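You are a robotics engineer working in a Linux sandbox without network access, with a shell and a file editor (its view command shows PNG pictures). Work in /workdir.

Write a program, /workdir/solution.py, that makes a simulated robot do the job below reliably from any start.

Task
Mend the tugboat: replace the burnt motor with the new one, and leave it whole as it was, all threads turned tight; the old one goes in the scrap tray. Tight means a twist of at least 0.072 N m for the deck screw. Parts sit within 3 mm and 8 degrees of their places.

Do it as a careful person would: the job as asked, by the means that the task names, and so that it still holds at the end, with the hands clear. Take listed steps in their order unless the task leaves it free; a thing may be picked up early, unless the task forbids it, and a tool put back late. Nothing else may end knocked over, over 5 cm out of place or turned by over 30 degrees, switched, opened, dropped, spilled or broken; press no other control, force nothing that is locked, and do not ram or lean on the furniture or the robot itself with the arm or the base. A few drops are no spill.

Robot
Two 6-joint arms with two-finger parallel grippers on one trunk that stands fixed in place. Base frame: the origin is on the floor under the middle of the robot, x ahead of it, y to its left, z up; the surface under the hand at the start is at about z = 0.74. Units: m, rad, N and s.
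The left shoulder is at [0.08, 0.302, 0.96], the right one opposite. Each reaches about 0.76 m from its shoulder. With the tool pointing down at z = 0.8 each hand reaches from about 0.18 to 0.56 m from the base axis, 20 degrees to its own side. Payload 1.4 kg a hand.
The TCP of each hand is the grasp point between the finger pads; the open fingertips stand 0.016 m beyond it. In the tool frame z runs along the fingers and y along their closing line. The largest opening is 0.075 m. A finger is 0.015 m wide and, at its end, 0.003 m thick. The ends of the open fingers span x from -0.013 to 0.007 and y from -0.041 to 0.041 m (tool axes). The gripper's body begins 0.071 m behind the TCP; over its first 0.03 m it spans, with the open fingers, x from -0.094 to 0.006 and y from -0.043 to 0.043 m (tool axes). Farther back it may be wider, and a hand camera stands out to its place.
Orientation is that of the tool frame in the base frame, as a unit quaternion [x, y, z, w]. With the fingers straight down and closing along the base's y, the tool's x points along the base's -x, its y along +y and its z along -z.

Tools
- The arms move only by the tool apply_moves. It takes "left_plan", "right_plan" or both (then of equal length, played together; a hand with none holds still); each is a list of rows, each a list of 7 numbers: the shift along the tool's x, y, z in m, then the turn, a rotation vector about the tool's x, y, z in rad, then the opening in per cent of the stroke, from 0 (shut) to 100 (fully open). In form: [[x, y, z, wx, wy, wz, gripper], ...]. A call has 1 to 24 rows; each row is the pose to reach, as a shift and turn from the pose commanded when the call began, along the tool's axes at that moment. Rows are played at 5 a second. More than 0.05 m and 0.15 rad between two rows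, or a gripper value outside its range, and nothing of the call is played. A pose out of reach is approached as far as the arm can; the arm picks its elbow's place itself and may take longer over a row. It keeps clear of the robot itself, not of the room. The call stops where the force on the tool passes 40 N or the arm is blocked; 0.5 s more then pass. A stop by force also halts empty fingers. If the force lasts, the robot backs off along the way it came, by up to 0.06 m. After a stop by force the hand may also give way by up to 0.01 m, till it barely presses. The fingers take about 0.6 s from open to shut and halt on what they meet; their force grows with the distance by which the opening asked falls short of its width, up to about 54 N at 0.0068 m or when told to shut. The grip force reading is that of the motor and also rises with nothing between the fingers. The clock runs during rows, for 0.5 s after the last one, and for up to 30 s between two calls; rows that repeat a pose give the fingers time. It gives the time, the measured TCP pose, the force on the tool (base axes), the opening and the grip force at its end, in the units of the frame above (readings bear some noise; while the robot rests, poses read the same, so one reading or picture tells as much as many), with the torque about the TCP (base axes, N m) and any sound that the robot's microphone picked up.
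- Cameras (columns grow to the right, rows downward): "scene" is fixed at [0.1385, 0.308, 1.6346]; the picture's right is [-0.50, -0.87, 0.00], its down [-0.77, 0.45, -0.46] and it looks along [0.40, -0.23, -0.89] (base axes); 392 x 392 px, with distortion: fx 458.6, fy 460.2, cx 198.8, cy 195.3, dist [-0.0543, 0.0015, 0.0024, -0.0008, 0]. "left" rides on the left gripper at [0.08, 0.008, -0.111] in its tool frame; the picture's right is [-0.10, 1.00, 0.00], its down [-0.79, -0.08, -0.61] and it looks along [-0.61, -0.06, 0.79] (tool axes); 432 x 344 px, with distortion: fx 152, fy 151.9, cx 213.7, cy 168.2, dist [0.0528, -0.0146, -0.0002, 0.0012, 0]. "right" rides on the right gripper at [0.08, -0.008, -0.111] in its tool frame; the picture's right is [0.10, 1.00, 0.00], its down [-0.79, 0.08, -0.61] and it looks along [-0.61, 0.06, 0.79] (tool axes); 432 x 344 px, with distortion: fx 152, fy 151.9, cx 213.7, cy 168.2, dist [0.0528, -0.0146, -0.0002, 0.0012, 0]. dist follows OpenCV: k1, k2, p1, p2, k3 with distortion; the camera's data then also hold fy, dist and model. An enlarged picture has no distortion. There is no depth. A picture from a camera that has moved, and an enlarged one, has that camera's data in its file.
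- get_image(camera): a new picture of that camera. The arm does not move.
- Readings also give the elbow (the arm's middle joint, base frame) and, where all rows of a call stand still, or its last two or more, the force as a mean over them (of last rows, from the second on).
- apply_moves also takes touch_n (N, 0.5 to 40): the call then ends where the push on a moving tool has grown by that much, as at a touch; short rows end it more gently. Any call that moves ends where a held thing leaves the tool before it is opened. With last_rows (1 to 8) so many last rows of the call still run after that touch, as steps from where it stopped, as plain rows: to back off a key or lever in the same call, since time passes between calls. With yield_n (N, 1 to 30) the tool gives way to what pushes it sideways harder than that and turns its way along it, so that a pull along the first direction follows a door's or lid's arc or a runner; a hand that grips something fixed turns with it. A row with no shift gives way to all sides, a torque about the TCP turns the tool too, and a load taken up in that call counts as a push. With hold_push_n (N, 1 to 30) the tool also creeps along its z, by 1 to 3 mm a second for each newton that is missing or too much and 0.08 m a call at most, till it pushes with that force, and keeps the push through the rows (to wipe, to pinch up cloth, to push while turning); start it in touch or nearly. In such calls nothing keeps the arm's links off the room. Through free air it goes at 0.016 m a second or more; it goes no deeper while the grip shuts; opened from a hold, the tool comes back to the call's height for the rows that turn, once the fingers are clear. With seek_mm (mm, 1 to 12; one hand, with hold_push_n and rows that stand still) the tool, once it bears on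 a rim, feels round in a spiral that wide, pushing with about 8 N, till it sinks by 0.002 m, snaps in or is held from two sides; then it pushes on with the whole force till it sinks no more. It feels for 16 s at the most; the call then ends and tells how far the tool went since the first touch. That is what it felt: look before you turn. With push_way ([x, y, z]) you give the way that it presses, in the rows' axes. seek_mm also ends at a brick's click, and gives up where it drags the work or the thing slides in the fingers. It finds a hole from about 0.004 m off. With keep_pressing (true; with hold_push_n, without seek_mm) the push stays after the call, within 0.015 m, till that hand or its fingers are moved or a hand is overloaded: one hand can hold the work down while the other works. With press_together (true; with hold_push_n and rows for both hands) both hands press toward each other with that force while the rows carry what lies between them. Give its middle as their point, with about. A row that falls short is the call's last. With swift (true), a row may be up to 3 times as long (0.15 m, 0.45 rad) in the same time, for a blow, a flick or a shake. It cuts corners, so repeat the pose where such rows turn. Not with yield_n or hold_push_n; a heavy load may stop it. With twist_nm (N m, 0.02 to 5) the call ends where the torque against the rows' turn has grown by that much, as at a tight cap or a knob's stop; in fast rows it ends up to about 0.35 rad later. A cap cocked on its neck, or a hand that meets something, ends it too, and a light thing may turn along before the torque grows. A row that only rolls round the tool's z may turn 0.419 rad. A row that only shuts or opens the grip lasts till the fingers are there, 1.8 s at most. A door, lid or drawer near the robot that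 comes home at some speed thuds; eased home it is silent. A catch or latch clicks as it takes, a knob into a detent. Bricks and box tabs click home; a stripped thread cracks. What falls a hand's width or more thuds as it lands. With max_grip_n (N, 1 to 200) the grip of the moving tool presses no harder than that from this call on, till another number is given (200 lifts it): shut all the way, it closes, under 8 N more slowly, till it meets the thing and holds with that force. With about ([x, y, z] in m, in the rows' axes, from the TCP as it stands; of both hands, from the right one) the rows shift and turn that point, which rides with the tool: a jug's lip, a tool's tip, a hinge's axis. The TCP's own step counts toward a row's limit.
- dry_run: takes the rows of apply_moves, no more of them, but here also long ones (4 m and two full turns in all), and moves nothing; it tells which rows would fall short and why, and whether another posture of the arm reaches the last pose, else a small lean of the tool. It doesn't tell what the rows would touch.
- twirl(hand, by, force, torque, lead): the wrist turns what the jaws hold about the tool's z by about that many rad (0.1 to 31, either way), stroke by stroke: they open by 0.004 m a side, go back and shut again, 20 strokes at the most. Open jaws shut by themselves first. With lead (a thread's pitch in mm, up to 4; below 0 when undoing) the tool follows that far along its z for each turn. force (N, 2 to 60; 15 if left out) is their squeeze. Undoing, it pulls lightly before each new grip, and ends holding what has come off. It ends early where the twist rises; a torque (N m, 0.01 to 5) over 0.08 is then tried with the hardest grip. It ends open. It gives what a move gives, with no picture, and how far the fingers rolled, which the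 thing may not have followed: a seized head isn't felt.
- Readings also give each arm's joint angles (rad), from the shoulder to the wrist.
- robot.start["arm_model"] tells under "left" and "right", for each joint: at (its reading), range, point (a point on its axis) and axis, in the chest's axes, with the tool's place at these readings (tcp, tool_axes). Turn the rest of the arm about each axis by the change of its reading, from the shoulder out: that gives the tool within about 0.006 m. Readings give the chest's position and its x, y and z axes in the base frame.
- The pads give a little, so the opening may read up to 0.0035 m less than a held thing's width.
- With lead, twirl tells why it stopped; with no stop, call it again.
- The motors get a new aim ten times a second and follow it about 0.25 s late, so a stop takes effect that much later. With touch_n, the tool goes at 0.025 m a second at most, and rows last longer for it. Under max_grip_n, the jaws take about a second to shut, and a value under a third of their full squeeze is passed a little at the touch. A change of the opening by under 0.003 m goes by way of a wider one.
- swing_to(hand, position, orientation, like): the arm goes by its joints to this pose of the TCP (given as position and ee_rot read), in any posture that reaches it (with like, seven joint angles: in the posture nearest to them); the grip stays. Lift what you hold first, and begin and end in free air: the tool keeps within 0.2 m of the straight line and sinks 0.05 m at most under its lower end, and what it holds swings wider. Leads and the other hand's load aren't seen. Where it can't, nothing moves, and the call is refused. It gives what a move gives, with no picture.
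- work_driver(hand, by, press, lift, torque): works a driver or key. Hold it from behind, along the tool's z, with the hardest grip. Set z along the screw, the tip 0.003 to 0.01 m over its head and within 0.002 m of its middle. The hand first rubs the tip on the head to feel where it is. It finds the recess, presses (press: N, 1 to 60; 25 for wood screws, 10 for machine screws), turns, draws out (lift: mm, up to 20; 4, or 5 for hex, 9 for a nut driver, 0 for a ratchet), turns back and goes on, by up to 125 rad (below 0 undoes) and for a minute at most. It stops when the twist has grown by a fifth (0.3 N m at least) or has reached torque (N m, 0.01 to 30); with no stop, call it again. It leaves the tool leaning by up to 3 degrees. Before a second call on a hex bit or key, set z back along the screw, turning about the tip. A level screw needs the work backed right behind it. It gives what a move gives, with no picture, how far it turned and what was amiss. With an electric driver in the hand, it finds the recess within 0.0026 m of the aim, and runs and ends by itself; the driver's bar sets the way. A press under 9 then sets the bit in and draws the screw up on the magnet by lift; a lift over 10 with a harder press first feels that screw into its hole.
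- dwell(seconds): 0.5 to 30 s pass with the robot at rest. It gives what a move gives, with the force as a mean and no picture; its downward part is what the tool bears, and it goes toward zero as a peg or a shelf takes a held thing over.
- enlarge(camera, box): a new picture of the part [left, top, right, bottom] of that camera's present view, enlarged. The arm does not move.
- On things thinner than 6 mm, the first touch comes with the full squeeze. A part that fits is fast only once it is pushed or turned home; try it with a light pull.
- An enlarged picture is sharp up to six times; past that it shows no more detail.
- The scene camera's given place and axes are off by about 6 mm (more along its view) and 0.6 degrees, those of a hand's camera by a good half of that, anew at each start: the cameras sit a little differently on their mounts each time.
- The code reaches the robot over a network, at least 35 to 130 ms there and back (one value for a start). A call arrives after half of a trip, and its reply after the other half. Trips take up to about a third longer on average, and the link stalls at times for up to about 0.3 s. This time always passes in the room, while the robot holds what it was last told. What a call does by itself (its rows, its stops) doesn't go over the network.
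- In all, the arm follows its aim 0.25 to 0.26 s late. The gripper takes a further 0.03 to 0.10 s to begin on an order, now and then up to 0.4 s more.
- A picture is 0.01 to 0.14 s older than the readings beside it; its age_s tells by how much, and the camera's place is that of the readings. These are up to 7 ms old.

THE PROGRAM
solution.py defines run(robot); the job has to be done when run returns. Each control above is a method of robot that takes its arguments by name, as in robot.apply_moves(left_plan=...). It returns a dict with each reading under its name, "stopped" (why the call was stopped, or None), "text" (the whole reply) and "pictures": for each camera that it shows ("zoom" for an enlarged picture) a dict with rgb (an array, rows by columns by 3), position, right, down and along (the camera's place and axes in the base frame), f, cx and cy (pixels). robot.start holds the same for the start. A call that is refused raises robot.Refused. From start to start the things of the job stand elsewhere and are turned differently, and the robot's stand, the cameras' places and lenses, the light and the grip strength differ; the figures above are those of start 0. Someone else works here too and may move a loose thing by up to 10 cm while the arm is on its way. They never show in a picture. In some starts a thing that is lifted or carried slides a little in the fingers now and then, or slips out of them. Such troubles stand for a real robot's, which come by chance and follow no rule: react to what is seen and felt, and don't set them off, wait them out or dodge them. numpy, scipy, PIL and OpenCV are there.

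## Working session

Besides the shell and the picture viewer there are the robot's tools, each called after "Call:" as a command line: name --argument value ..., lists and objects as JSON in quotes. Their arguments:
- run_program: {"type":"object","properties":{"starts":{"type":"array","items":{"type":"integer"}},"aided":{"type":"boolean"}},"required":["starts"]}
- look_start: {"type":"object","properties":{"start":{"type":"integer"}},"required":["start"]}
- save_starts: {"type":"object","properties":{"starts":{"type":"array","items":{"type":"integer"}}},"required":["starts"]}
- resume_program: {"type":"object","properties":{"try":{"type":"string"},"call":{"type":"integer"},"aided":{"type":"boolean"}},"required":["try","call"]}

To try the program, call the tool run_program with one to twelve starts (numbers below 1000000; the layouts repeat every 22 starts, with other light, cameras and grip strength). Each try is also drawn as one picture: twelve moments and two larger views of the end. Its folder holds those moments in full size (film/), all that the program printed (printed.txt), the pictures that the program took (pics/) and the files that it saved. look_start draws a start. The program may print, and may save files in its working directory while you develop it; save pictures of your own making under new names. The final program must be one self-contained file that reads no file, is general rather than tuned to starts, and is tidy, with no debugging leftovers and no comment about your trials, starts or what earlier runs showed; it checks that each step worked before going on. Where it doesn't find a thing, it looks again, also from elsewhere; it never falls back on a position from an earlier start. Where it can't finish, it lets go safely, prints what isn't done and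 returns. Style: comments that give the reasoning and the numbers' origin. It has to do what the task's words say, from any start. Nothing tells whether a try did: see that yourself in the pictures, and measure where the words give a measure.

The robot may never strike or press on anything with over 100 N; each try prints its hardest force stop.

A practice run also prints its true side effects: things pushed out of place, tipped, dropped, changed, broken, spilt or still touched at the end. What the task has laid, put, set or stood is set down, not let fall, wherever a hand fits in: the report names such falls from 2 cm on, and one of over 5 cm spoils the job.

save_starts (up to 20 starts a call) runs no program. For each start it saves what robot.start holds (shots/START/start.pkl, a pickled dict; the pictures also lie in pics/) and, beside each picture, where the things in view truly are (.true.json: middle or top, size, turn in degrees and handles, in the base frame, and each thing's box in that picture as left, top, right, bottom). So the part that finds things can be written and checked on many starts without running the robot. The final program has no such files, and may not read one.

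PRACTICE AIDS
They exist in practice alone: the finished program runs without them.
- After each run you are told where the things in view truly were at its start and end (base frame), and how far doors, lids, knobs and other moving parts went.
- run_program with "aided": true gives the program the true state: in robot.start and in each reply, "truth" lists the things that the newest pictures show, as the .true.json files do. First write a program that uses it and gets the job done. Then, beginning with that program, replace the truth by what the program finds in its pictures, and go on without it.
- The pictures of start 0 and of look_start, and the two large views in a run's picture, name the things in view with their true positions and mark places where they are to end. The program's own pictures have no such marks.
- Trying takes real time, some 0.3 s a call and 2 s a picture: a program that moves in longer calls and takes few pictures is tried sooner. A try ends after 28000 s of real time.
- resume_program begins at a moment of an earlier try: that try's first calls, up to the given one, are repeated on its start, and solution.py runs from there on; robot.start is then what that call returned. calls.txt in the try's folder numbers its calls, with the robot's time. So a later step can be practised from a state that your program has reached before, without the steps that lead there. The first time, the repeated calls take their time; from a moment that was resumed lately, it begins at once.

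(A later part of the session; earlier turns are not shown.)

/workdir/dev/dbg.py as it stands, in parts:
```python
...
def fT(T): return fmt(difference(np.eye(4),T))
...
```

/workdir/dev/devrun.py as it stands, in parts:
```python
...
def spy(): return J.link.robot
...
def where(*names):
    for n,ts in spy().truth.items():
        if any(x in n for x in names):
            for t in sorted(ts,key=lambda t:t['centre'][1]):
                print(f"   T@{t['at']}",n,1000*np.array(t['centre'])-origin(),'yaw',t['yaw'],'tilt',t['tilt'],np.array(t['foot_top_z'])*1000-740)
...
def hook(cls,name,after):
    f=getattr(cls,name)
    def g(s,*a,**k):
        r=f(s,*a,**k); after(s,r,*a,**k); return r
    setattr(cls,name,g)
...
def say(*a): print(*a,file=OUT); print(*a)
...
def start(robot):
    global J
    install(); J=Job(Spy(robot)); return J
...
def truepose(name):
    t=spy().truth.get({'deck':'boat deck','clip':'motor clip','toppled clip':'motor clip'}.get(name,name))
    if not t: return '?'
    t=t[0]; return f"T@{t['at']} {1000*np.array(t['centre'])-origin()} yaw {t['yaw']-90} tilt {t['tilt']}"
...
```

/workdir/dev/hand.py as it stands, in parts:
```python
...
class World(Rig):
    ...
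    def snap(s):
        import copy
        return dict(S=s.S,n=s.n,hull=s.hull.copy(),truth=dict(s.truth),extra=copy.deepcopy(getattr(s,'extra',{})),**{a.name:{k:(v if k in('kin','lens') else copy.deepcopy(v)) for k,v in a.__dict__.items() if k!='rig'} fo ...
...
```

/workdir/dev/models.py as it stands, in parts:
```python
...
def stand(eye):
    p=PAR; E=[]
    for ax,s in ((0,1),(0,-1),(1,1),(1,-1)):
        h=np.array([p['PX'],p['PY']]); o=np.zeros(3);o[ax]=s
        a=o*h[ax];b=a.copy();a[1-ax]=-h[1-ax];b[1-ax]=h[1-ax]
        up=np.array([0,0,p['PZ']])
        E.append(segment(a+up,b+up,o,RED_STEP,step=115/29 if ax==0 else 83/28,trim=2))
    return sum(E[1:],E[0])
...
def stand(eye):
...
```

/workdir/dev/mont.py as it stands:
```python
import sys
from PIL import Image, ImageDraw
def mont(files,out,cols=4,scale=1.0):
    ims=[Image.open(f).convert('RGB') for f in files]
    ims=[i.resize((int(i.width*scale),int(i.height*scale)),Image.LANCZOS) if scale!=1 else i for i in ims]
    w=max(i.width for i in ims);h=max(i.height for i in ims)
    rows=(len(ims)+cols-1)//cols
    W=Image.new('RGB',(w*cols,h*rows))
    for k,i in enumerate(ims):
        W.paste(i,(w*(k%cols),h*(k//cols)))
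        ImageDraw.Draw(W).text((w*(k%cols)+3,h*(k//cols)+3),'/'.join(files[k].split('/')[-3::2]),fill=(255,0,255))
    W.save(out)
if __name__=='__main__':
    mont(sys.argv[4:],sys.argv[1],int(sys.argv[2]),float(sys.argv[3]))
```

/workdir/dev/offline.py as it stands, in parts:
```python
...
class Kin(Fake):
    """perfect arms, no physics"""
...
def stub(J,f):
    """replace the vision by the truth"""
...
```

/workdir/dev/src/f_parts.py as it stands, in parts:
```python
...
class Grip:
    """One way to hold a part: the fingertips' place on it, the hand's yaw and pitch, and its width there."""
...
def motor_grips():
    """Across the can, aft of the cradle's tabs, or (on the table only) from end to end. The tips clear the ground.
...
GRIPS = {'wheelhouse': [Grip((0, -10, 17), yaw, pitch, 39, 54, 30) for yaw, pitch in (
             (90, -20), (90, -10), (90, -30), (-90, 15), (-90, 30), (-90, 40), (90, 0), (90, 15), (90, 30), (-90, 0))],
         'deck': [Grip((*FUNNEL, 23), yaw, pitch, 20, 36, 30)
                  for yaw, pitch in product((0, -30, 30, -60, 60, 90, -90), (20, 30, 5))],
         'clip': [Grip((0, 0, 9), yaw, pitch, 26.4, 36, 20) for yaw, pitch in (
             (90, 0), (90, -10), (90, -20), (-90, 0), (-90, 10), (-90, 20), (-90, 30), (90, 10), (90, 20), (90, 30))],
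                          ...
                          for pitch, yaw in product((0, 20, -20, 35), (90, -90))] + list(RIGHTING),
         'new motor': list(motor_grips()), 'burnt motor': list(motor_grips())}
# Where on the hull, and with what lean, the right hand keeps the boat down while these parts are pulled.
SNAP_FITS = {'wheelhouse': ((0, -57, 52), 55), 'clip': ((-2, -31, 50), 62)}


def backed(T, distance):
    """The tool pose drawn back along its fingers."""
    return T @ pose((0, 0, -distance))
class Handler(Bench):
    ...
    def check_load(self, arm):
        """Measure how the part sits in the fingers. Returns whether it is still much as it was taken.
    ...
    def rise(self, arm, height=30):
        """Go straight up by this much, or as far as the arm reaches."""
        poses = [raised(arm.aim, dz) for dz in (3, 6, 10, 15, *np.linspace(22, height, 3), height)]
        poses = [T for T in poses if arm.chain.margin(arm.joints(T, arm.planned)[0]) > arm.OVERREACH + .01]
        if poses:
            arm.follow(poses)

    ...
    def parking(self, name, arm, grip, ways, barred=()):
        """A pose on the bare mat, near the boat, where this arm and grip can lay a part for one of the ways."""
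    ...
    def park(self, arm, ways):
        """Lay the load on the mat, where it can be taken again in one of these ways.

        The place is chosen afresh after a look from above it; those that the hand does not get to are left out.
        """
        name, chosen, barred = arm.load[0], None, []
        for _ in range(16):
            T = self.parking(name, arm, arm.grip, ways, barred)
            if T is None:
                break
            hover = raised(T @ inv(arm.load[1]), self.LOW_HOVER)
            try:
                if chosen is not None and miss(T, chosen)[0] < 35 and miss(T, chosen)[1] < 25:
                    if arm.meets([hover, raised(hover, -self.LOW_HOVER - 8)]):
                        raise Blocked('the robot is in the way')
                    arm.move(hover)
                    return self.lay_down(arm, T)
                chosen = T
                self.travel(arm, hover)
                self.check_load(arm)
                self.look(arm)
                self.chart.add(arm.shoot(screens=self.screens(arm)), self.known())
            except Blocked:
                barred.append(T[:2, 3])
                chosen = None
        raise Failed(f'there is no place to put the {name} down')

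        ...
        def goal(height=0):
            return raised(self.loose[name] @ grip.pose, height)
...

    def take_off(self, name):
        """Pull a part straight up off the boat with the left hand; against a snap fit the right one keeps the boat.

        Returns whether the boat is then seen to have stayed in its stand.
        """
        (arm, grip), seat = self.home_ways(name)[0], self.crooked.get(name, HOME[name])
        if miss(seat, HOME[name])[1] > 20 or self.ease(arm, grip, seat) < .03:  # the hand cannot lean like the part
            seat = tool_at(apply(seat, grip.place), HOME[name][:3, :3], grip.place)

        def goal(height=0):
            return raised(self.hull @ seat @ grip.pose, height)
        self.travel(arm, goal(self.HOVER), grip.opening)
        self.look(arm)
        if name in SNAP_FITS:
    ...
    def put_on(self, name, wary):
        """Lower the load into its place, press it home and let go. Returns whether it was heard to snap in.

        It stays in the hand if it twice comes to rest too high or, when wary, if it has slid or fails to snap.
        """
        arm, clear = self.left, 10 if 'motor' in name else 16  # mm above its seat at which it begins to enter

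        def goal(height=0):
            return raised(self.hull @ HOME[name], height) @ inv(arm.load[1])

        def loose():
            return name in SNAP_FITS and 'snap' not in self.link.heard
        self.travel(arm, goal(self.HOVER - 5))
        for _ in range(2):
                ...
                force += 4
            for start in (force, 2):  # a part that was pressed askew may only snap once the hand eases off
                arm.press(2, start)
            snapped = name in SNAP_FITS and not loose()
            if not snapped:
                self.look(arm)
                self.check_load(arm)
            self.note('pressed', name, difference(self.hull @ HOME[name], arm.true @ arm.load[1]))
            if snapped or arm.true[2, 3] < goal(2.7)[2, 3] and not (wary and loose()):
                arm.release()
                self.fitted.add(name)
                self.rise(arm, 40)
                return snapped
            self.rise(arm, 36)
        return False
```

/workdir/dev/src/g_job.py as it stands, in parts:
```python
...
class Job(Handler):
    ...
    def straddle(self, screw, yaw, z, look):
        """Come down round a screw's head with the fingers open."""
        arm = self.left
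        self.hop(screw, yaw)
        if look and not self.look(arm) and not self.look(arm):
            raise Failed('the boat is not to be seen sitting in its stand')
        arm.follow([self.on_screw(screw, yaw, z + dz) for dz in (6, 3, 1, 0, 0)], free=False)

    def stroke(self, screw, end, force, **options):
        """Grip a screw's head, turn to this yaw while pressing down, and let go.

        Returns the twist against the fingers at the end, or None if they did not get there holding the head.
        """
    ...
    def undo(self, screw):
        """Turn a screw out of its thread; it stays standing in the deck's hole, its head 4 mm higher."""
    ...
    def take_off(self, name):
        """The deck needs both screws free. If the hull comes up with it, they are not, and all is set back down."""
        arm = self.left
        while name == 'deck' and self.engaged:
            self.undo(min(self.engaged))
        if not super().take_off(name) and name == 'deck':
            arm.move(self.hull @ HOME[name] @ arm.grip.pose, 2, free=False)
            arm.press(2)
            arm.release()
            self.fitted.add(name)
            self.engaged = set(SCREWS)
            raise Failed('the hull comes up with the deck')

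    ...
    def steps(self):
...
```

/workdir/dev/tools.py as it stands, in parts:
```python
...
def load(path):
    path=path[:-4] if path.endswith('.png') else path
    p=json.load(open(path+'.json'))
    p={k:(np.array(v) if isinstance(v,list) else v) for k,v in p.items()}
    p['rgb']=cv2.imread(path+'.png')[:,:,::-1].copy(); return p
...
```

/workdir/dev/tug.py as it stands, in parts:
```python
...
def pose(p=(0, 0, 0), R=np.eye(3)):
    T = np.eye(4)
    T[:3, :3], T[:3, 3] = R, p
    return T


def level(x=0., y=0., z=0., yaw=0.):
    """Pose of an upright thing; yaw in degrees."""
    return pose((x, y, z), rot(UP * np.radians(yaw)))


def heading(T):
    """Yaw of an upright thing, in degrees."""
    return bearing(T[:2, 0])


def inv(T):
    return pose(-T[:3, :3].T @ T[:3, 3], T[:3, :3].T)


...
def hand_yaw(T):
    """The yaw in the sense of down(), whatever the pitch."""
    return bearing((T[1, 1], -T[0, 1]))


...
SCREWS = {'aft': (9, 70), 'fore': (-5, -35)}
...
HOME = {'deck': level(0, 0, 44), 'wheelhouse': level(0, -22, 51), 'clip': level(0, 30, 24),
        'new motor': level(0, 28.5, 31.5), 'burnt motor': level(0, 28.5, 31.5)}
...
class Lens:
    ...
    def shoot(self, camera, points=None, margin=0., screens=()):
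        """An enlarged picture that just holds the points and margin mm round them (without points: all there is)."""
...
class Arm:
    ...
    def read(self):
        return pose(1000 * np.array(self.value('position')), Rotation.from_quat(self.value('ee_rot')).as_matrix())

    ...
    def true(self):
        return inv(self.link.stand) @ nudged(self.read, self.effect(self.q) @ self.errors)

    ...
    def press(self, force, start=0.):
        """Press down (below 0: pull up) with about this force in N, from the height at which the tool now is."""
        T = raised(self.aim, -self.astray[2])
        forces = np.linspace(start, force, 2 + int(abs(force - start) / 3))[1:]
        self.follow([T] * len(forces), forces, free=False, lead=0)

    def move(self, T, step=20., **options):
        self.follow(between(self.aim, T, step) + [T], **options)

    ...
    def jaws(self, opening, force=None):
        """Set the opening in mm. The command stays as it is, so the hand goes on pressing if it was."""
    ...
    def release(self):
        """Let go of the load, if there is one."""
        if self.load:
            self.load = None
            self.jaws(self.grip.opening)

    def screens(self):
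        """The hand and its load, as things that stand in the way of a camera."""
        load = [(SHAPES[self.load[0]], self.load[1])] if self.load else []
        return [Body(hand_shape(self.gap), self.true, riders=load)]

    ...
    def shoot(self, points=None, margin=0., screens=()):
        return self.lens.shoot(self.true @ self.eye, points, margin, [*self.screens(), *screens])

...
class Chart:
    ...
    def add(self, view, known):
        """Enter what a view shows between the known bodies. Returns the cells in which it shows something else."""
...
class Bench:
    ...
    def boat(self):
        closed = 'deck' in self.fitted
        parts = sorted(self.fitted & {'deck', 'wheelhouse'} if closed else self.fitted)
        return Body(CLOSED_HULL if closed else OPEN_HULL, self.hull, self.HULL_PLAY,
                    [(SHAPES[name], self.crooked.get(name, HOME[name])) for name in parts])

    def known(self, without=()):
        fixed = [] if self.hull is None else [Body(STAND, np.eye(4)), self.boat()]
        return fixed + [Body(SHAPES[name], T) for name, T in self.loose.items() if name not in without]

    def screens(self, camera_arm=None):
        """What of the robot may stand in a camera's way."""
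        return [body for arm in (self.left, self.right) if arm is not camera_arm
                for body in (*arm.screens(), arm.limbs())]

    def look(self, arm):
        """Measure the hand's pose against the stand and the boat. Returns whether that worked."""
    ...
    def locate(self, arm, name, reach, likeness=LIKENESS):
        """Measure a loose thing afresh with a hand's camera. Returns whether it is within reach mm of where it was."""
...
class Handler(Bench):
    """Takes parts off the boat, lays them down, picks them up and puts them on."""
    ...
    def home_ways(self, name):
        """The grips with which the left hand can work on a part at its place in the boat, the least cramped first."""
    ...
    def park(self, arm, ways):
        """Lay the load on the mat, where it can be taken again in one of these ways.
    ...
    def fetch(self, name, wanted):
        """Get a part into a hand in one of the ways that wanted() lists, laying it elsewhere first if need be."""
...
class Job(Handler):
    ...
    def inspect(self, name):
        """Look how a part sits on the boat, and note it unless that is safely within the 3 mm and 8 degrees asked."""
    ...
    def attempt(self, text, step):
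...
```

View /tmp/m90b.png

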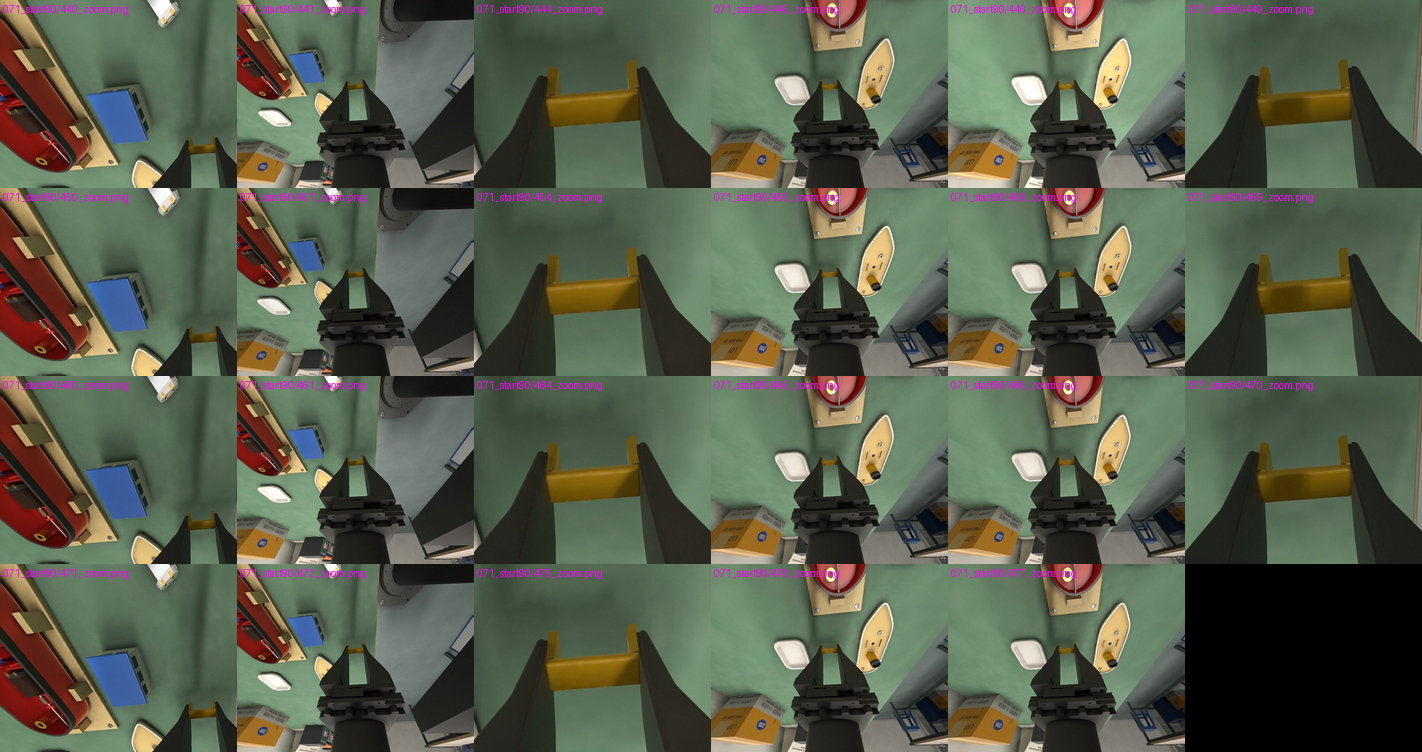

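```bash
cd /workdir/dev; cp -r src /tmp/src_backup_10_v4; python3 - <<'E'
def sub(f,a,b):
    s=open(f).read(); assert s.count(a)==1,(f,a,s.count(a)); open(f,'w').write(s.replace(a,b))
f='src/f_parts.py'
sub(f,"""         'new motor': list(motor_grips()), 'burnt motor': list(motor_grips())}
""","""         'new motor': list(motor_grips()), 'burnt motor': list(motor_grips())}
# Far out, where the hand has to lean along the arm, these may have to be taken by their other sides and brought nearer.
GRIPS['wheelhouse'] += [Grip((0, 0, 20), yaw, pitch, 53, 68, 30, False)
                        for pitch, yaw in product((20, 35, 50), (0, 180))]
GRIPS['clip'] += [Grip((x, 0, 7), yaw, pitch, 10, 28, 15, False)  # the pads cover the bridge and the nearer leg
                  for pitch, (x, yaw) in product((20, 35, 50), ((-5, 0), (5, 180)))]
""")
sub(f,"""        for _ in range(16):
            T = self.parking(""","""        for count in range(16):
            T = self.parking(""")
sub(f,"""                self.chart.add(arm.shoot(screens=self.screens(arm)), self.known())
""","""                if count < 5:  # or two views that disagree could send the hand to and fro for ever
                    self.chart.add(arm.shoot(screens=self.screens(arm)), self.known())
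""")
sub(f,"""    def take_off(self, name):
        \"\"\"Pull a part straight up off the boat with the left hand; against a snap fit the right one keeps the boat.

        Returns whether the boat is then seen to have stayed in its stand.
        \"\"\"
""","""    def hull_stayed(self, arm):
        \"\"\"After lifting the deck, look whether the hull is still in its stand. If not, set all back and let go.\"\"\"
        if self.look(arm) or self.look(arm):
            return True
        arm.move(self.hull @ HOME['deck'] @ arm.grip.pose, 2, free=False)
        arm.press(2)
        arm.release()
        self.fitted.add('deck')
        self.rise(arm, 40)
        return False

    def take_off(self, name):
        \"\"\"Pull a part straight up off the boat with the left hand; against a snap fit the right one keeps the boat.\"\"\"
""")
sub(f,"""        self.check_load(arm)
        return self.look(arm) or self.look(arm)
""","""        self.check_load(arm)
""")
sub(f,"""        It stays in the hand if it twice comes to rest too high or, when wary, if it has slid or fails to snap.
        \"\"\"
""","""        It stays in the hand if it twice comes to rest too high or, when wary, if it has slid or fails to snap. The
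        deck is let go up to 5 mm high, just over the depth of its lip: once down, its screws may catch their threads.
        \"\"\"
""")
sub(f,"""            if snapped or arm.true[2, 3] < goal(2.7)[2, 3] and not (wary and loose()):
""","""            if snapped or arm.true[2, 3] < goal(5 if name == 'deck' else 2.7)[2, 3] and not (wary and loose()):
""")
sub(f,"""            self.rise(arm, 36)
        return False""","""            self.rise(arm, 36)
            if name == 'deck' and not self.hull_stayed(arm):
                break
        return False""")
f='src/g_job.py'
sub(f,"""        arm = self.left
        while name == 'deck' and self.engaged:
            self.undo(min(self.engaged))
        if not super().take_off(name) and name == 'deck':
            arm.move(self.hull @ HOME[name] @ arm.grip.pose, 2, free=False)
            arm.press(2)
            arm.release()
            self.fitted.add(name)
            self.engaged = set(SCREWS)
""","""        while name == 'deck' and self.engaged:
            self.undo(min(self.engaged))
        super().take_off(name)
        if name != 'deck':
            self.look(self.left)
        elif not self.hull_stayed(self.left):
            self.engaged = set(SCREWS)
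""")
E
./build.sh; grep -n "take_off(" src/*.py
cat > plan_far.py <<'E'
from dbg import *
from offline import *
import traceback
from multiprocessing import Pool
def one(a):
    S,name,p,h=a
    f=Kin(S); J=Job(f); stub(J,f); notes=[]
    J.undo=J.tighten=lambda s: J.engaged.clear(); J.seat_of=lambda a,n: HOME[n]
    def close_on(arm,name,grip,where):
        arm.jaws(grip.width); arm.load,arm.grip=(name,inv(arm.true)@where@level(yaw=grip.skew)),grip; arm.taken=arm.load[1]; return True
    J.close_on=close_on
    ld=J.lay_down
    def lay(arm,T,*a,**k): notes.append(f'{arm.name[0]}:{arm.load[0][:4]}({T[0,3]:.0f},{T[1,3]:.0f},{heading(T):.0f})'); return ld(arm,T,*a,**k)
    J.lay_down=lay
    pu=J.pick_up
    def pick(name,arm,grip,a): notes.append(f'{arm.name[0]}^{name[:4]}[{hand_yaw(grip.pose)-grip.skew:.0f},{np.degrees(np.arcsin(-grip.pose[2,0])):.0f}]'); return pu(name,arm,grip,a)
    J.pick_up=pick
    try:
        for text,g in J.steps():
            if text==f'put the {name} on': notes.append('|'); J.loose[name]=level(*p,0,h)
            g()
    except Exception as e: notes.append(f'FAIL {e!r} '+(traceback.format_exc()[-400:] if not isinstance(e,Failed) else ''))
    return f'{a} '+' '.join(notes)
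if __name__=='__main__':
    for r in Pool(2).imap(one,[(2,'clip',(101,112),-10),(2,'clip',(101,112),35),(2,'wheelhouse',(105,70),-10),(2,'clip',(101,112),-50)]): print(r,flush=True)
E
timeout 100 python3 plan_far.py 2>&1 | grep -v "^The "
```

```text
src/f_parts.py:354:    def take_off(self, name):
src/g_job.py:164:    def take_off(self, name):
src/g_job.py:168:        super().take_off(name)
src/g_job.py:177:            self.take_off(name)
src/g_job.py:183:            self.take_off('burnt motor')
src/g_job.py:209:                self.take_off(name)
(2, 'clip', (101, 112), -10) l:whee(-94,36,0) l:deck(-190,84,0) l:clip(-78,116,0) l:burn(-14,148,0) l^burn[-90,30] l:burn(66,-210,50) l^new [90,-0] | l^clip[-0,35] l:clip(-78,116,0) l^clip[90,-0] l^deck[-0,20] l^whee[90,-20]
(2, 'clip', (101, 112), 35) l:whee(-94,36,0) l:deck(-190,84,0) l:clip(-78,116,0) l:burn(-14,148,0) l^burn[-90,30] l:burn(66,-210,50) l^new [90,-0] | l^clip[-0,35] l:clip(-78,116,0) l^clip[90,-0] l^deck[-0,20] l^whee[90,-20]
(2, 'wheelhouse', (105, 70), -10) l:whee(-94,36,0) l:deck(-190,84,0) l:clip(-78,116,0) l:burn(-14,148,0) l^burn[-90,30] l:burn(66,-210,50) l^new [90,-0] l^clip[90,-0] l^deck[-0,20] | l^whee[-0,35] l:whee(-94,36,0) l^whee[90,-20]
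(2, 'clip', (101, 112), -50) l:whee(-94,36,0) l:deck(-190,84,0) l:clip(-78,116,0) l:burn(-14,148,0) l^burn[-90,30] l:burn(66,-210,50) l^new [90,-0] | l^clip[90,30] l:clip(-78,132,-20) l^clip[90,-0] l^deck[-0,20] l^whee[90,-20]
```

```bash
cd /workdir; cat $(ls -d runs/070_start*/ | head -1)solution.py; cat dev/dbg.py | head -12
cat > solution.py <<'E'
import sys; sys.path.insert(0,'/workdir/dev')
import devrun as D
from dbg import *
import tug, inspect, textwrap
def run(robot):
    src=textwrap.dedent(inspect.getsource(Handler.put_on)).replace("goal(5 if name == 'deck' else 2.7)","goal(FORCE.pop() if name == 'deck' and FORCE else 5 if name == 'deck' else 2.7)")
    tug.FORCE=[-9]; exec(src,tug.__dict__); Handler.put_on=tug.put_on
    J=D.start(robot)
    D.hook(Job,'hull_stayed',lambda s,r,a: D.say(f'  #{D.spy().n} hull_stayed',r))
    def other(name):
        ways=[(a,g) for a in (J.left,) for g in GRIPS[name] if not g.in_boat and g.pose[2,0]<-.5]
        arm=J.fetch(name,lambda: ways); D.say(f'  #{D.spy().n} took',name,arm.grip,'gap',arm.gap)
        J.park(arm,J.home_ways(name)); D.say(f'  #{D.spy().n} parked',name,D.fT(J.loose[name])); J.look(arm); D.say('   locate',J.locate(arm,name,16),D.fT(J.loose[name]),D.truepose(name))
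    if not D.steps(0,1): return
    J.attempt('other wheelhouse',lambda: other('wheelhouse'))
    if not D.steps(2,7): return
    J.attempt('other clip',lambda: other('clip'))
    D.steps(8,9)
E
```

```text
import sys; sys.path.insert(0,'/workdir/dev')
import devrun as D
from dbg import *
def run(robot):
    J=D.start(robot)
    m=[t for t in robot.start['truth'] if t['name']=='scrap tray' and 'centre' in t][0]['centre']
    if not D.steps(0,4): return
    rng=np.random.default_rng(int(m[0]*1000)); arm=J.left
    J.take_off('clip'); T0=J.parking('clip',arm,arm.grip,[(arm,arm.grip)]); h=J.heights(); far=int(m[0]*1000)%2
    for k in range(6000):
        far=far or k>20; r=60 if k<1500 else 200
        T=level(*(T0[:2,3]+far*rng.uniform(-r,r,2)),4,heading(T0)+far*rng.uniform(-90,90))@pose(R=rot([rng.choice([-.6,.6]),0,0]))
        if h[J.chart.cover(apply(T,CLIP.corners),25)].max()==0 and J.ease(arm,arm.grip,T,h)>.1: break
    D.say('topple at',fT(T),'belief',fT(T0))
    J.travel(arm,raised(T@inv(arm.load[1]),36)); J.look(arm); J.lay_down(arm,T); J.loose['clip']=T0
    J.rest(arm); D.snapshot('top')
    D.steps(8,8)
import sys; sys.path.insert(0,'/workdir/dev')
import tug, numpy as np, cv2, pickle, time, copy
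from tug import *
np.set_printoptions(precision=1, suppress=True, linewidth=170)
def draw(v,bodies,s=2,text=''):
    im=cv2.resize(v.rgb,None,fx=s,fy=s,interpolation=cv2.INTER_CUBIC)
    for b in bodies:
        P,goal,n,w=v.matches(b,bodies,2); u=v.pixels(apply(b.T,P))
        for x,g in zip(u,(w>0)&(np.abs(((goal-u)*n).sum(1))<1.5)):
            cv2.circle(im,tuple(int(round(16*((a+.5)*s-.5))) for a in x),14,(0,255,255) if g else (255,0,0),-1,cv2.LINE_AA,4)
    cv2.putText(im,text,(4,im.shape[0]-6),0,.5,(255,0,255),1,cv2.LINE_AA)
    return im
```

Call:
run_program --starts '[81,90]' --aided true

```text
start 81: the program ran to its end; ended at 784 s after 501 calls; force stops 2, the hardest at 46 N; side effects: none; picture: runs/072_start81/film.png
truly, at the start (base frame, m): tugboat hull middle [0.465, 0.176, 0.775], turned -90.0 degrees; new motor middle [0.338, 0.023, 0.748], turned -75.0 degrees; boat deck middle [0.465, 0.176, 0.805], turned -90.0 degrees; wheelhouse middle [0.465, 0.154, 0.808], turned -90.0 degrees; scrap tray top [0.591, -0.005, 0.744], turned -107.0 degrees; cross screwdriver middle [0.435, -0.078, 0.755], turned -60.0 degrees; screw tray middle [0.575, 0.38, 0.746], turned -90.0 degrees; scrap tray middle [0.591, -0.005, 0.752], turned -107.0 degrees; tugboat leaflet middle [0.781, 0.19, 0.873], turned -88.0 degrees
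truly, at the end (base frame, m): tugboat hull middle [0.464, 0.176, 0.775], turned -91.0 degrees; new motor middle [0.465, 0.21, 0.772], turned 89.0 degrees; boat deck middle [0.464, 0.176, 0.805], turned -91.0 degrees; deck screw middle [0.474, 0.246, 0.793], turned 46.0 degrees; deck screw middle [0.458, 0.14, 0.793], turned 43.0 degrees; wheelhouse middle [0.369, 0.211, 0.756], turned -91.0 degrees; burnt motor middle [0.592, -0.007, 0.752], turned -30.0 degrees; scrap tray top [0.591, -0.005, 0.744], turned -107.0 degrees; screw tray middle [0.575, 0.38, 0.746], turned -90.0 degrees; scrap tray middle [0.591, -0.005, 0.752], turned -107.0 degrees; cross screwdriver middle [0.435, -0.078, 0.755], turned -60.0 degrees; tugboat leaflet middle [0.781, 0.19, 0.873], turned -88.0 degrees
  #77 took wheelhouse Grip(yaw -0 pitch 35 skew 0) gap 53.5
  #91 parked wheelhouse (-92.4 37.3 -0.0 | 0.0 0.0 -0.2)
   locate True (-94.3 34.5 -0.4 | 0.0 0.0 -0.7) T@92 [-96.  35.  16.] yaw -181.0 tilt 0
  #265 hull_stayed True
  #416 took clip Grip(yaw -0 pitch 35 skew 0) gap 9.2
  #434 parked clip (-76.8 115.2 -0.0 | 0.0 0.0 -0.5)
   locate True (-76.0 114.1 0.6 | 0.0 0.0 -0.8) T@435 [-77. 114.   9.] yaw -181.0 tilt 0
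  #499 hull_stayed False

start 90: the program ran to its end; ended at 1078 s after 619 calls; force stops 0; side effects: none; picture: runs/072_start90/film.png
truly, at the start (base frame, m): tugboat hull middle [0.515, 0.076, 0.775], turned -90.0 degrees; new motor middle [0.366, 0.026, 0.748], turned -60.0 degrees; boat deck middle [0.515, 0.076, 0.805], turned -90.0 degrees; wheelhouse middle [0.515, 0.054, 0.808], turned -90.0 degrees; scrap tray top [0.581, -0.134, 0.744], turned -10.0 degrees; cross screwdriver middle [0.428, -0.18, 0.755], turned -64.0 degrees; scrap tray middle [0.581, -0.134, 0.752], turned -10.0 degrees; screw tray middle [0.625, 0.28, 0.746], turned -90.0 degrees
truly, at the end (base frame, m): tugboat hull middle [0.516, 0.076, 0.775], turned -90.0 degrees; new motor middle [0.516, 0.11, 0.772], turned 90.0 degrees; boat deck middle [0.516, 0.075, 0.805], turned -89.0 degrees; deck screw middle [0.524, 0.146, 0.793], turned 56.0 degrees; deck screw middle [0.51, 0.039, 0.793], turned 147.0 degrees; wheelhouse middle [0.42, 0.114, 0.756], turned -90.0 degrees; burnt motor middle [0.576, -0.132, 0.752], turned 140.0 degrees; scrap tray top [0.581, -0.134, 0.744], turned -10.0 degrees; screw tray middle [0.625, 0.28, 0.746], turned -90.0 degrees; scrap tray middle [0.581, -0.134, 0.752], turned -10.0 degrees; cross screwdriver middle [0.428, -0.18, 0.755], turned -64.0 degrees; tugboat leaflet middle [0.838, -0.035, 0.873], turned -98.0 degrees
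  #73 took wheelhouse Grip(yaw -0 pitch 35 skew 0) gap 53.199999999999996
  #86 parked wheelhouse (-94.1 38.1 -0.0 | 0.0 0.0 0.4)
   locate True (-92.8 37.5 -0.8 | 0.0 0.0 0.3) T@87 [-95.  38.  16.] yaw -180.0 tilt 0
  #365 hull_stayed True
  #540 took clip Grip(yaw -0 pitch 35 skew 0) gap 9.5
  #552 parked clip (-78.5 -41.3 -0.0 | 0.0 0.0 0.3)
   locate True (-79.9 -43.2 0.6 | 0.0 0.0 0.2) T@553 [-79. -44.   9.] yaw -180.0 tilt 0
  #617 hull_stayed False
```

```bash
cd /workdir; cp dev/final_v4.py solution.py; for d in runs/072_start*; do echo $d; grep -E "hull_stayed|took|parked|locate|While|sits|snapped|FAIL" $d/log.txt | grep -v "^#" ; done
```

```text
runs/072_start81
  #77 took wheelhouse Grip(yaw -0 pitch 35 skew 0) gap 53.5
  #91 parked wheelhouse (-92.4 37.3 -0.0 | 0.0 0.0 -0.2)
   locate True (-94.3 34.5 -0.4 | 0.0 0.0 -0.7) T@92 [-96.  35.  16.] yaw -181.0 tilt 0
  #265 hull_stayed True
The new motor sits 0.8 mm and 3.8 degrees from its place.
  #416 took clip Grip(yaw -0 pitch 35 skew 0) gap 9.2
  #434 parked clip (-76.8 115.2 -0.0 | 0.0 0.0 -0.5)
   locate True (-76.0 114.1 0.6 | 0.0 0.0 -0.8) T@435 [-77. 114.   9.] yaw -181.0 tilt 0
The clip has snapped home.
  #499 hull_stayed False
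The deck sits 0.2 mm and 0.8 degrees from its place.
runs/072_start90
  #73 took wheelhouse Grip(yaw -0 pitch 35 skew 0) gap 53.199999999999996
  #86 parked wheelhouse (-94.1 38.1 -0.0 | 0.0 0.0 0.4)
   locate True (-92.8 37.5 -0.8 | 0.0 0.0 0.3) T@87 [-95.  38.  16.] yaw -180.0 tilt 0
  #365 hull_stayed True
The new motor sits 1.4 mm and 4.2 degrees from its place.
  #540 took clip Grip(yaw -0 pitch 35 skew 0) gap 9.5
  #552 parked clip (-78.5 -41.3 -0.0 | 0.0 0.0 0.3)
   locate True (-79.9 -43.2 0.6 | 0.0 0.0 0.2) T@553 [-79. -44.   9.] yaw -180.0 tilt 0
The clip has snapped home.
  #617 hull_stayed False
The deck sits 0.2 mm and 0.6 degrees from its place.
```

```bash
cd /workdir; md5sum solution.py dev/final_v4.py; grep -n -B6 -A4 "stopped" runs/072_start81/log.txt | grep -v "      v[0-9]" | cut -c1-200 | head -70; echo; grep -n -E "NOTE pressed|hull_stayed|T@.*hull" runs/072_start81/log.txt runs/072_start90/log.txt | tail -24 | cut -c1-220
```

```text
f63e332023f7243a66f003bc9b2e391b  solution.py
f63e332023f7243a66f003bc9b2e391b  dev/final_v4.py
573-   #423 move left tip [-82.4 115.1  43.8] off (0.7 -0.8 1.1 | 0.2 -0.3 0.1) F [ 5.1  0.2 -3.8] M [-0.01, -0.07, 0.09] gap 9.2 ff 28.4
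574-#423 .lay_down left (-78.0 116.0 -0.0 | 0.0 0.0 0.0)
575-   #425 move left tip [-86.1 114.5   5.4] off (-2.9 -1.2 0.7 | -0.1 0.4 -0.3) F [-12.1   0.6  25.6] M [-0.05, 0.0, 0.05] gap 9.2 ff 28.6
576-   #426 move left tip [-85.  114.6   4.1] off (-1.8 -1.1 1.4 | -0.1 0.2 -0.4) F [-11.2   0.8  26.5] M [-0.03, -0.02, 0.03] gap 9.9 ff 30.0
577-   #427 move left tip [-84.7 114.5   2.5] off (-1.6 -1.2 1.8 | -0.1 0.1 -0.4) F [-13.1   1.2  30.4] M [-0.07, 0.09, 0.05] gap 9.6 ff 29.0
578-   #428 move left tip [-85.6 115.6   0.3] off (-2.4 -0.1 1.6 | 0.0 0.4 -0.2) F [-14.4  -0.6  32.1] M [-0.06, 0.05, 0.05] gap 9.6 ff 28.9
579:   #429 ! stopped in row 3 (left hand): the force on the tool passed its limit at 46 N (the readings are from after the stop); the commanded pose is now the measured one
580-   #429 move left tip [-82.9 114.8   3.5] off (0.0 0.0 0.0 | 0.0 0.0 0.0) F [-11.8   1.5  23.6] M [-0.09, 0.12, -0.05] gap 9.6 ff 29.4
581-   #430 move left tip [-84.7 114.4   0.5] off (-1.7 -0.4 -0.9 | 0.0 0.4 -0.2) F [-16.3   0.1  30.7] M [-0.1, 0.15, 0.05] gap 9.6 ff 28.7
582:   #431 ! stopped in row 3 (left hand): the force on the tool passed its limit at 44 N (the readings are from after the stop); the commanded pose is now the measured one
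583-   #431 move left tip [-82.2 114.7   3.5] off (0.0 0.0 0.0 | 0.0 0.0 0.0) F [-11.4  -0.4  22.5] M [-0.05, 0.23, -0.01] gap 9.6 ff 28.9
584-   #431 NOTE laid clip left tip [-82.2 114.7   3.5] off (0.0 0.0 0.0 | 0.0 0.0 0.0) F [-11.4  -0.4  22.5] M [-0.05, 0.23, -0.01] gap 9.6 ff 28.9
585-   #432 press(2,) left tip [-82.1 115.1   3.3] off (0.1 0.3 -0.2 | -0.1 -0.0 0.1) F [-10.5   0.4  25.9] M [-0.05, 0.2, -0.01] gap 9.6 ff 28.8
586-   #433 jaws left tip [-80.9 119.    5.3] off (1.3 3.9 1.8 | 1.1 -0.3 0.6) F [-2.1  1.1  5.4] M [-0.08, -0.07, -0.07] gap 28.1 ff 0.2

runs/072_start90/log.txt:570:   T@481 tugboat hull [ 1. -1. 36.] yaw -90.0 tilt 0 [ 8. 63.]
runs/072_start90/log.txt:579:   T@486 tugboat hull [ 1. -1. 36.] yaw -90.0 tilt 0 [ 8. 63.]
runs/072_start90/log.txt:599:   T@498 tugboat hull [ 1. -1. 35.] yaw -90.0 tilt 0 [ 8. 63.]
runs/072_start90/log.txt:601:   #499 NOTE pressed new motor (0.2 0.5 0.5 | -0.2 0.6 0.0) left tip [ 1.1 31.7 26.3] off (0.2 1.0 -0.6 | -0.2 0.2 0.2) F [ 2.2 -1.3  1.8] M [-0.03, -0.02, 0.03] gap 18.9 ff 23.2
runs/072_start90/log.txt:602:   T@498 tugboat hull [ 1. -1. 35.] yaw -90.0 tilt 0 [ 8. 63.]
runs/072_start90/log.txt:611:   T@502 tugboat hull [ 0. -1. 35.] yaw -90.0 tilt 0 [ 8. 63.]
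runs/072_start90/log.txt:616:   T@502 tugboat hull [ 0. -1. 35.] yaw -90.0 tilt 0 [ 8. 63.]
runs/072_start90/log.txt:640:   T@514 tugboat hull [ 0. -1. 35.] yaw -90.0 tilt 0 [ 8. 63.]
runs/072_start90/log.txt:648:   T@517 tugboat hull [ 0. -1. 35.] yaw -90.0 tilt 0 [ 8. 63.]
runs/072_start90/log.txt:675:   T@539 tugboat hull [ 0. -1. 35.] yaw -90.0 tilt 0 [ 8. 63.]
runs/072_start90/log.txt:687:   T@542 tugboat hull [ 0. -1. 35.] yaw -90.0 tilt 0 [ 8. 63.]
runs/072_start90/log.txt:720:   T@565 tugboat hull [ 0. -1. 35.] yaw -90.0 tilt 0 [ 8. 63.]
runs/072_start90/log.txt:729:   T@569 tugboat hull [ 0. -1. 35.] yaw -90.0 tilt 0 [ 8. 63.]
runs/072_start90/log.txt:742:   #580 NOTE pressed clip (-0.6 -0.2 -0.0 | 0.1 0.5 0.0) left tip [-0.6 28.1 33.2] off (-0.4 -0.2 -0.4 | 0.1 0.5 0.0) F [-11.3   5.   -0.2] M [0.0, -0.01, 0.01] gap 26.5 ff 21.5
runs/072_start90/log.txt:743:   T@579 tugboat hull [ 0. -1. 36.] yaw -90.0 tilt 0 [ 8. 64.]
runs/072_start90/log.txt:749:   T@581 tugboat hull [ 0. -1. 35.] yaw -90.0 tilt 0 [ 8. 63.]
runs/072_start90/log.txt:775:   T@593 tugboat hull [ 0. -1. 35.] yaw -90.0 tilt 0 [ 8. 63.]
runs/072_start90/log.txt:786:   T@597 tugboat hull [ 0. -1. 35.] yaw -90.0 tilt 0 [ 8. 63.]
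runs/072_start90/log.txt:806:   T@609 tugboat hull [ 0. -1. 35.] yaw -90.0 tilt 0 [ 8. 63.]
runs/072_start90/log.txt:809:   #610 NOTE pressed deck (-1.8 -1.0 -0.8 | -0.1 0.5 0.1) left tip [-1.4 20.5 66.1] off (-1.5 -0.9 -0.6 | 0.1 0.4 0.1) F [-2.6  0.7  1.7] M [-0.08, 0.0, -0.02] gap 19.4 ff 27.3
runs/072_start90/log.txt:811:   T@609 tugboat hull [ 0. -1. 35.] yaw -90.0 tilt 0 [ 8. 63.]
runs/072_start90/log.txt:821:  #617 hull_stayed False
runs/072_start90/log.txt:829:   T@618 tugboat hull [ 1.  0. 35.] yaw -90.0 tilt 0 [ 8. 63.]
runs/072_start90/log.txt:835:   T@618 tugboat hull [ 1.  0. 35.] yaw -90.0 tilt 0 [ 8. 63.]
```

```bash
cd /workdir; for d in runs/071_start* runs/072_start*; do echo $d $(stat -c %y $d/solution.py | cut -c12-19) $(stat -c %y $(ls $d/pics/*.png | head -1) | cut -c12-19) $(stat -c %y $d/film.png | cut -c12-19); done; python3 - <<'E'
import pickle,glob
for f in glob.glob('/workdir/runs/072_*/times.pkl'):
    T=pickle.load(open(f,'rb')); print(f,len(T),round(sum(t[2] for t in T)/60,1),'min in calls')
E
for s in 80 82 83 84 85 86 87 88 89 97; do echo $PWD/runs/071_start$s/film/$(ls runs/071_start$s/film | tail -1); done | xargs python3 dev/mont.py /tmp/ends.png 5 0.8
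```

```text
runs/071_start80 20:16:03 00:00:00 00:00:00
runs/071_start81 20:16:28 00:00:00 00:00:00
runs/071_start82 20:16:02 00:00:00 00:00:00
runs/071_start83 20:16:02 00:00:00 00:00:00
runs/071_start84 20:16:47 00:00:00 00:00:00
runs/071_start85 20:16:49 00:00:00 00:00:00
runs/071_start86 20:16:50 00:00:00 00:00:00
runs/071_start87 20:16:49 00:00:00 00:00:00
runs/071_start88 20:16:27 00:00:00 00:00:00
runs/071_start89 20:16:25 00:00:00 00:00:00
runs/071_start90 20:16:26 00:00:00 00:00:00
runs/071_start97 20:16:03 00:00:00 00:00:00
runs/072_start81 21:11:27 00:00:00 00:00:00
runs/072_start90 21:11:27 00:00:00 00:00:00
/workdir/runs/072_start90/times.pkl 619 26.1 min in calls
/workdir/runs/072_start81/times.pkl 501 18.7 min in calls
```

View /tmp/ends.png

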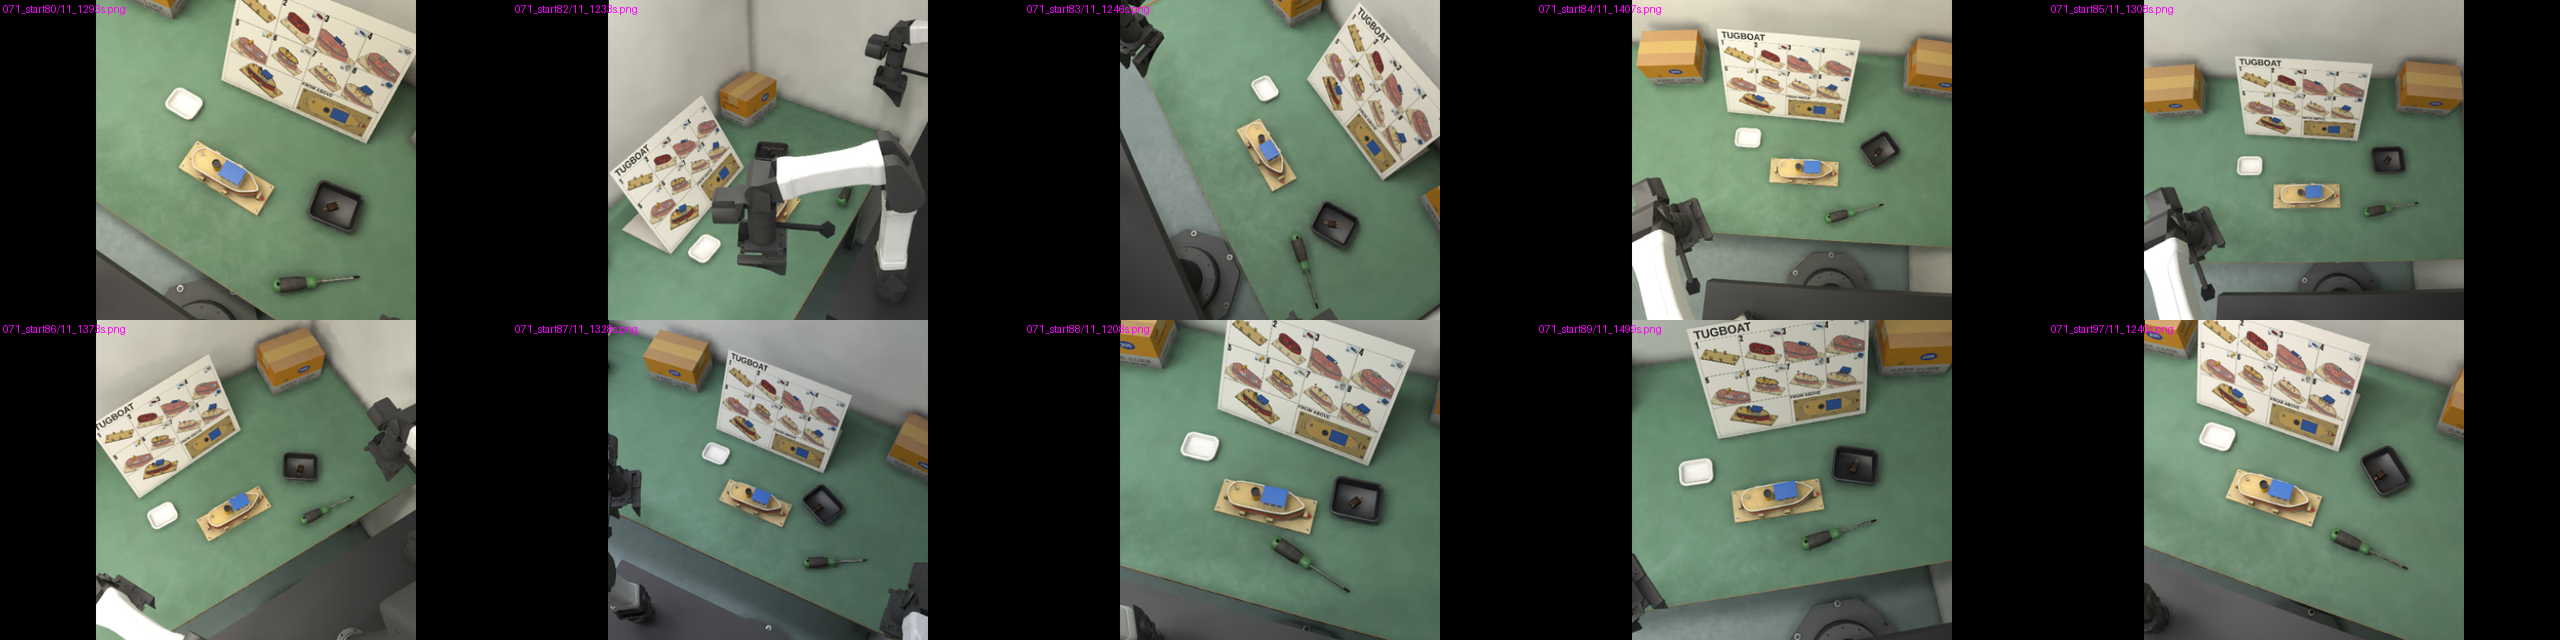

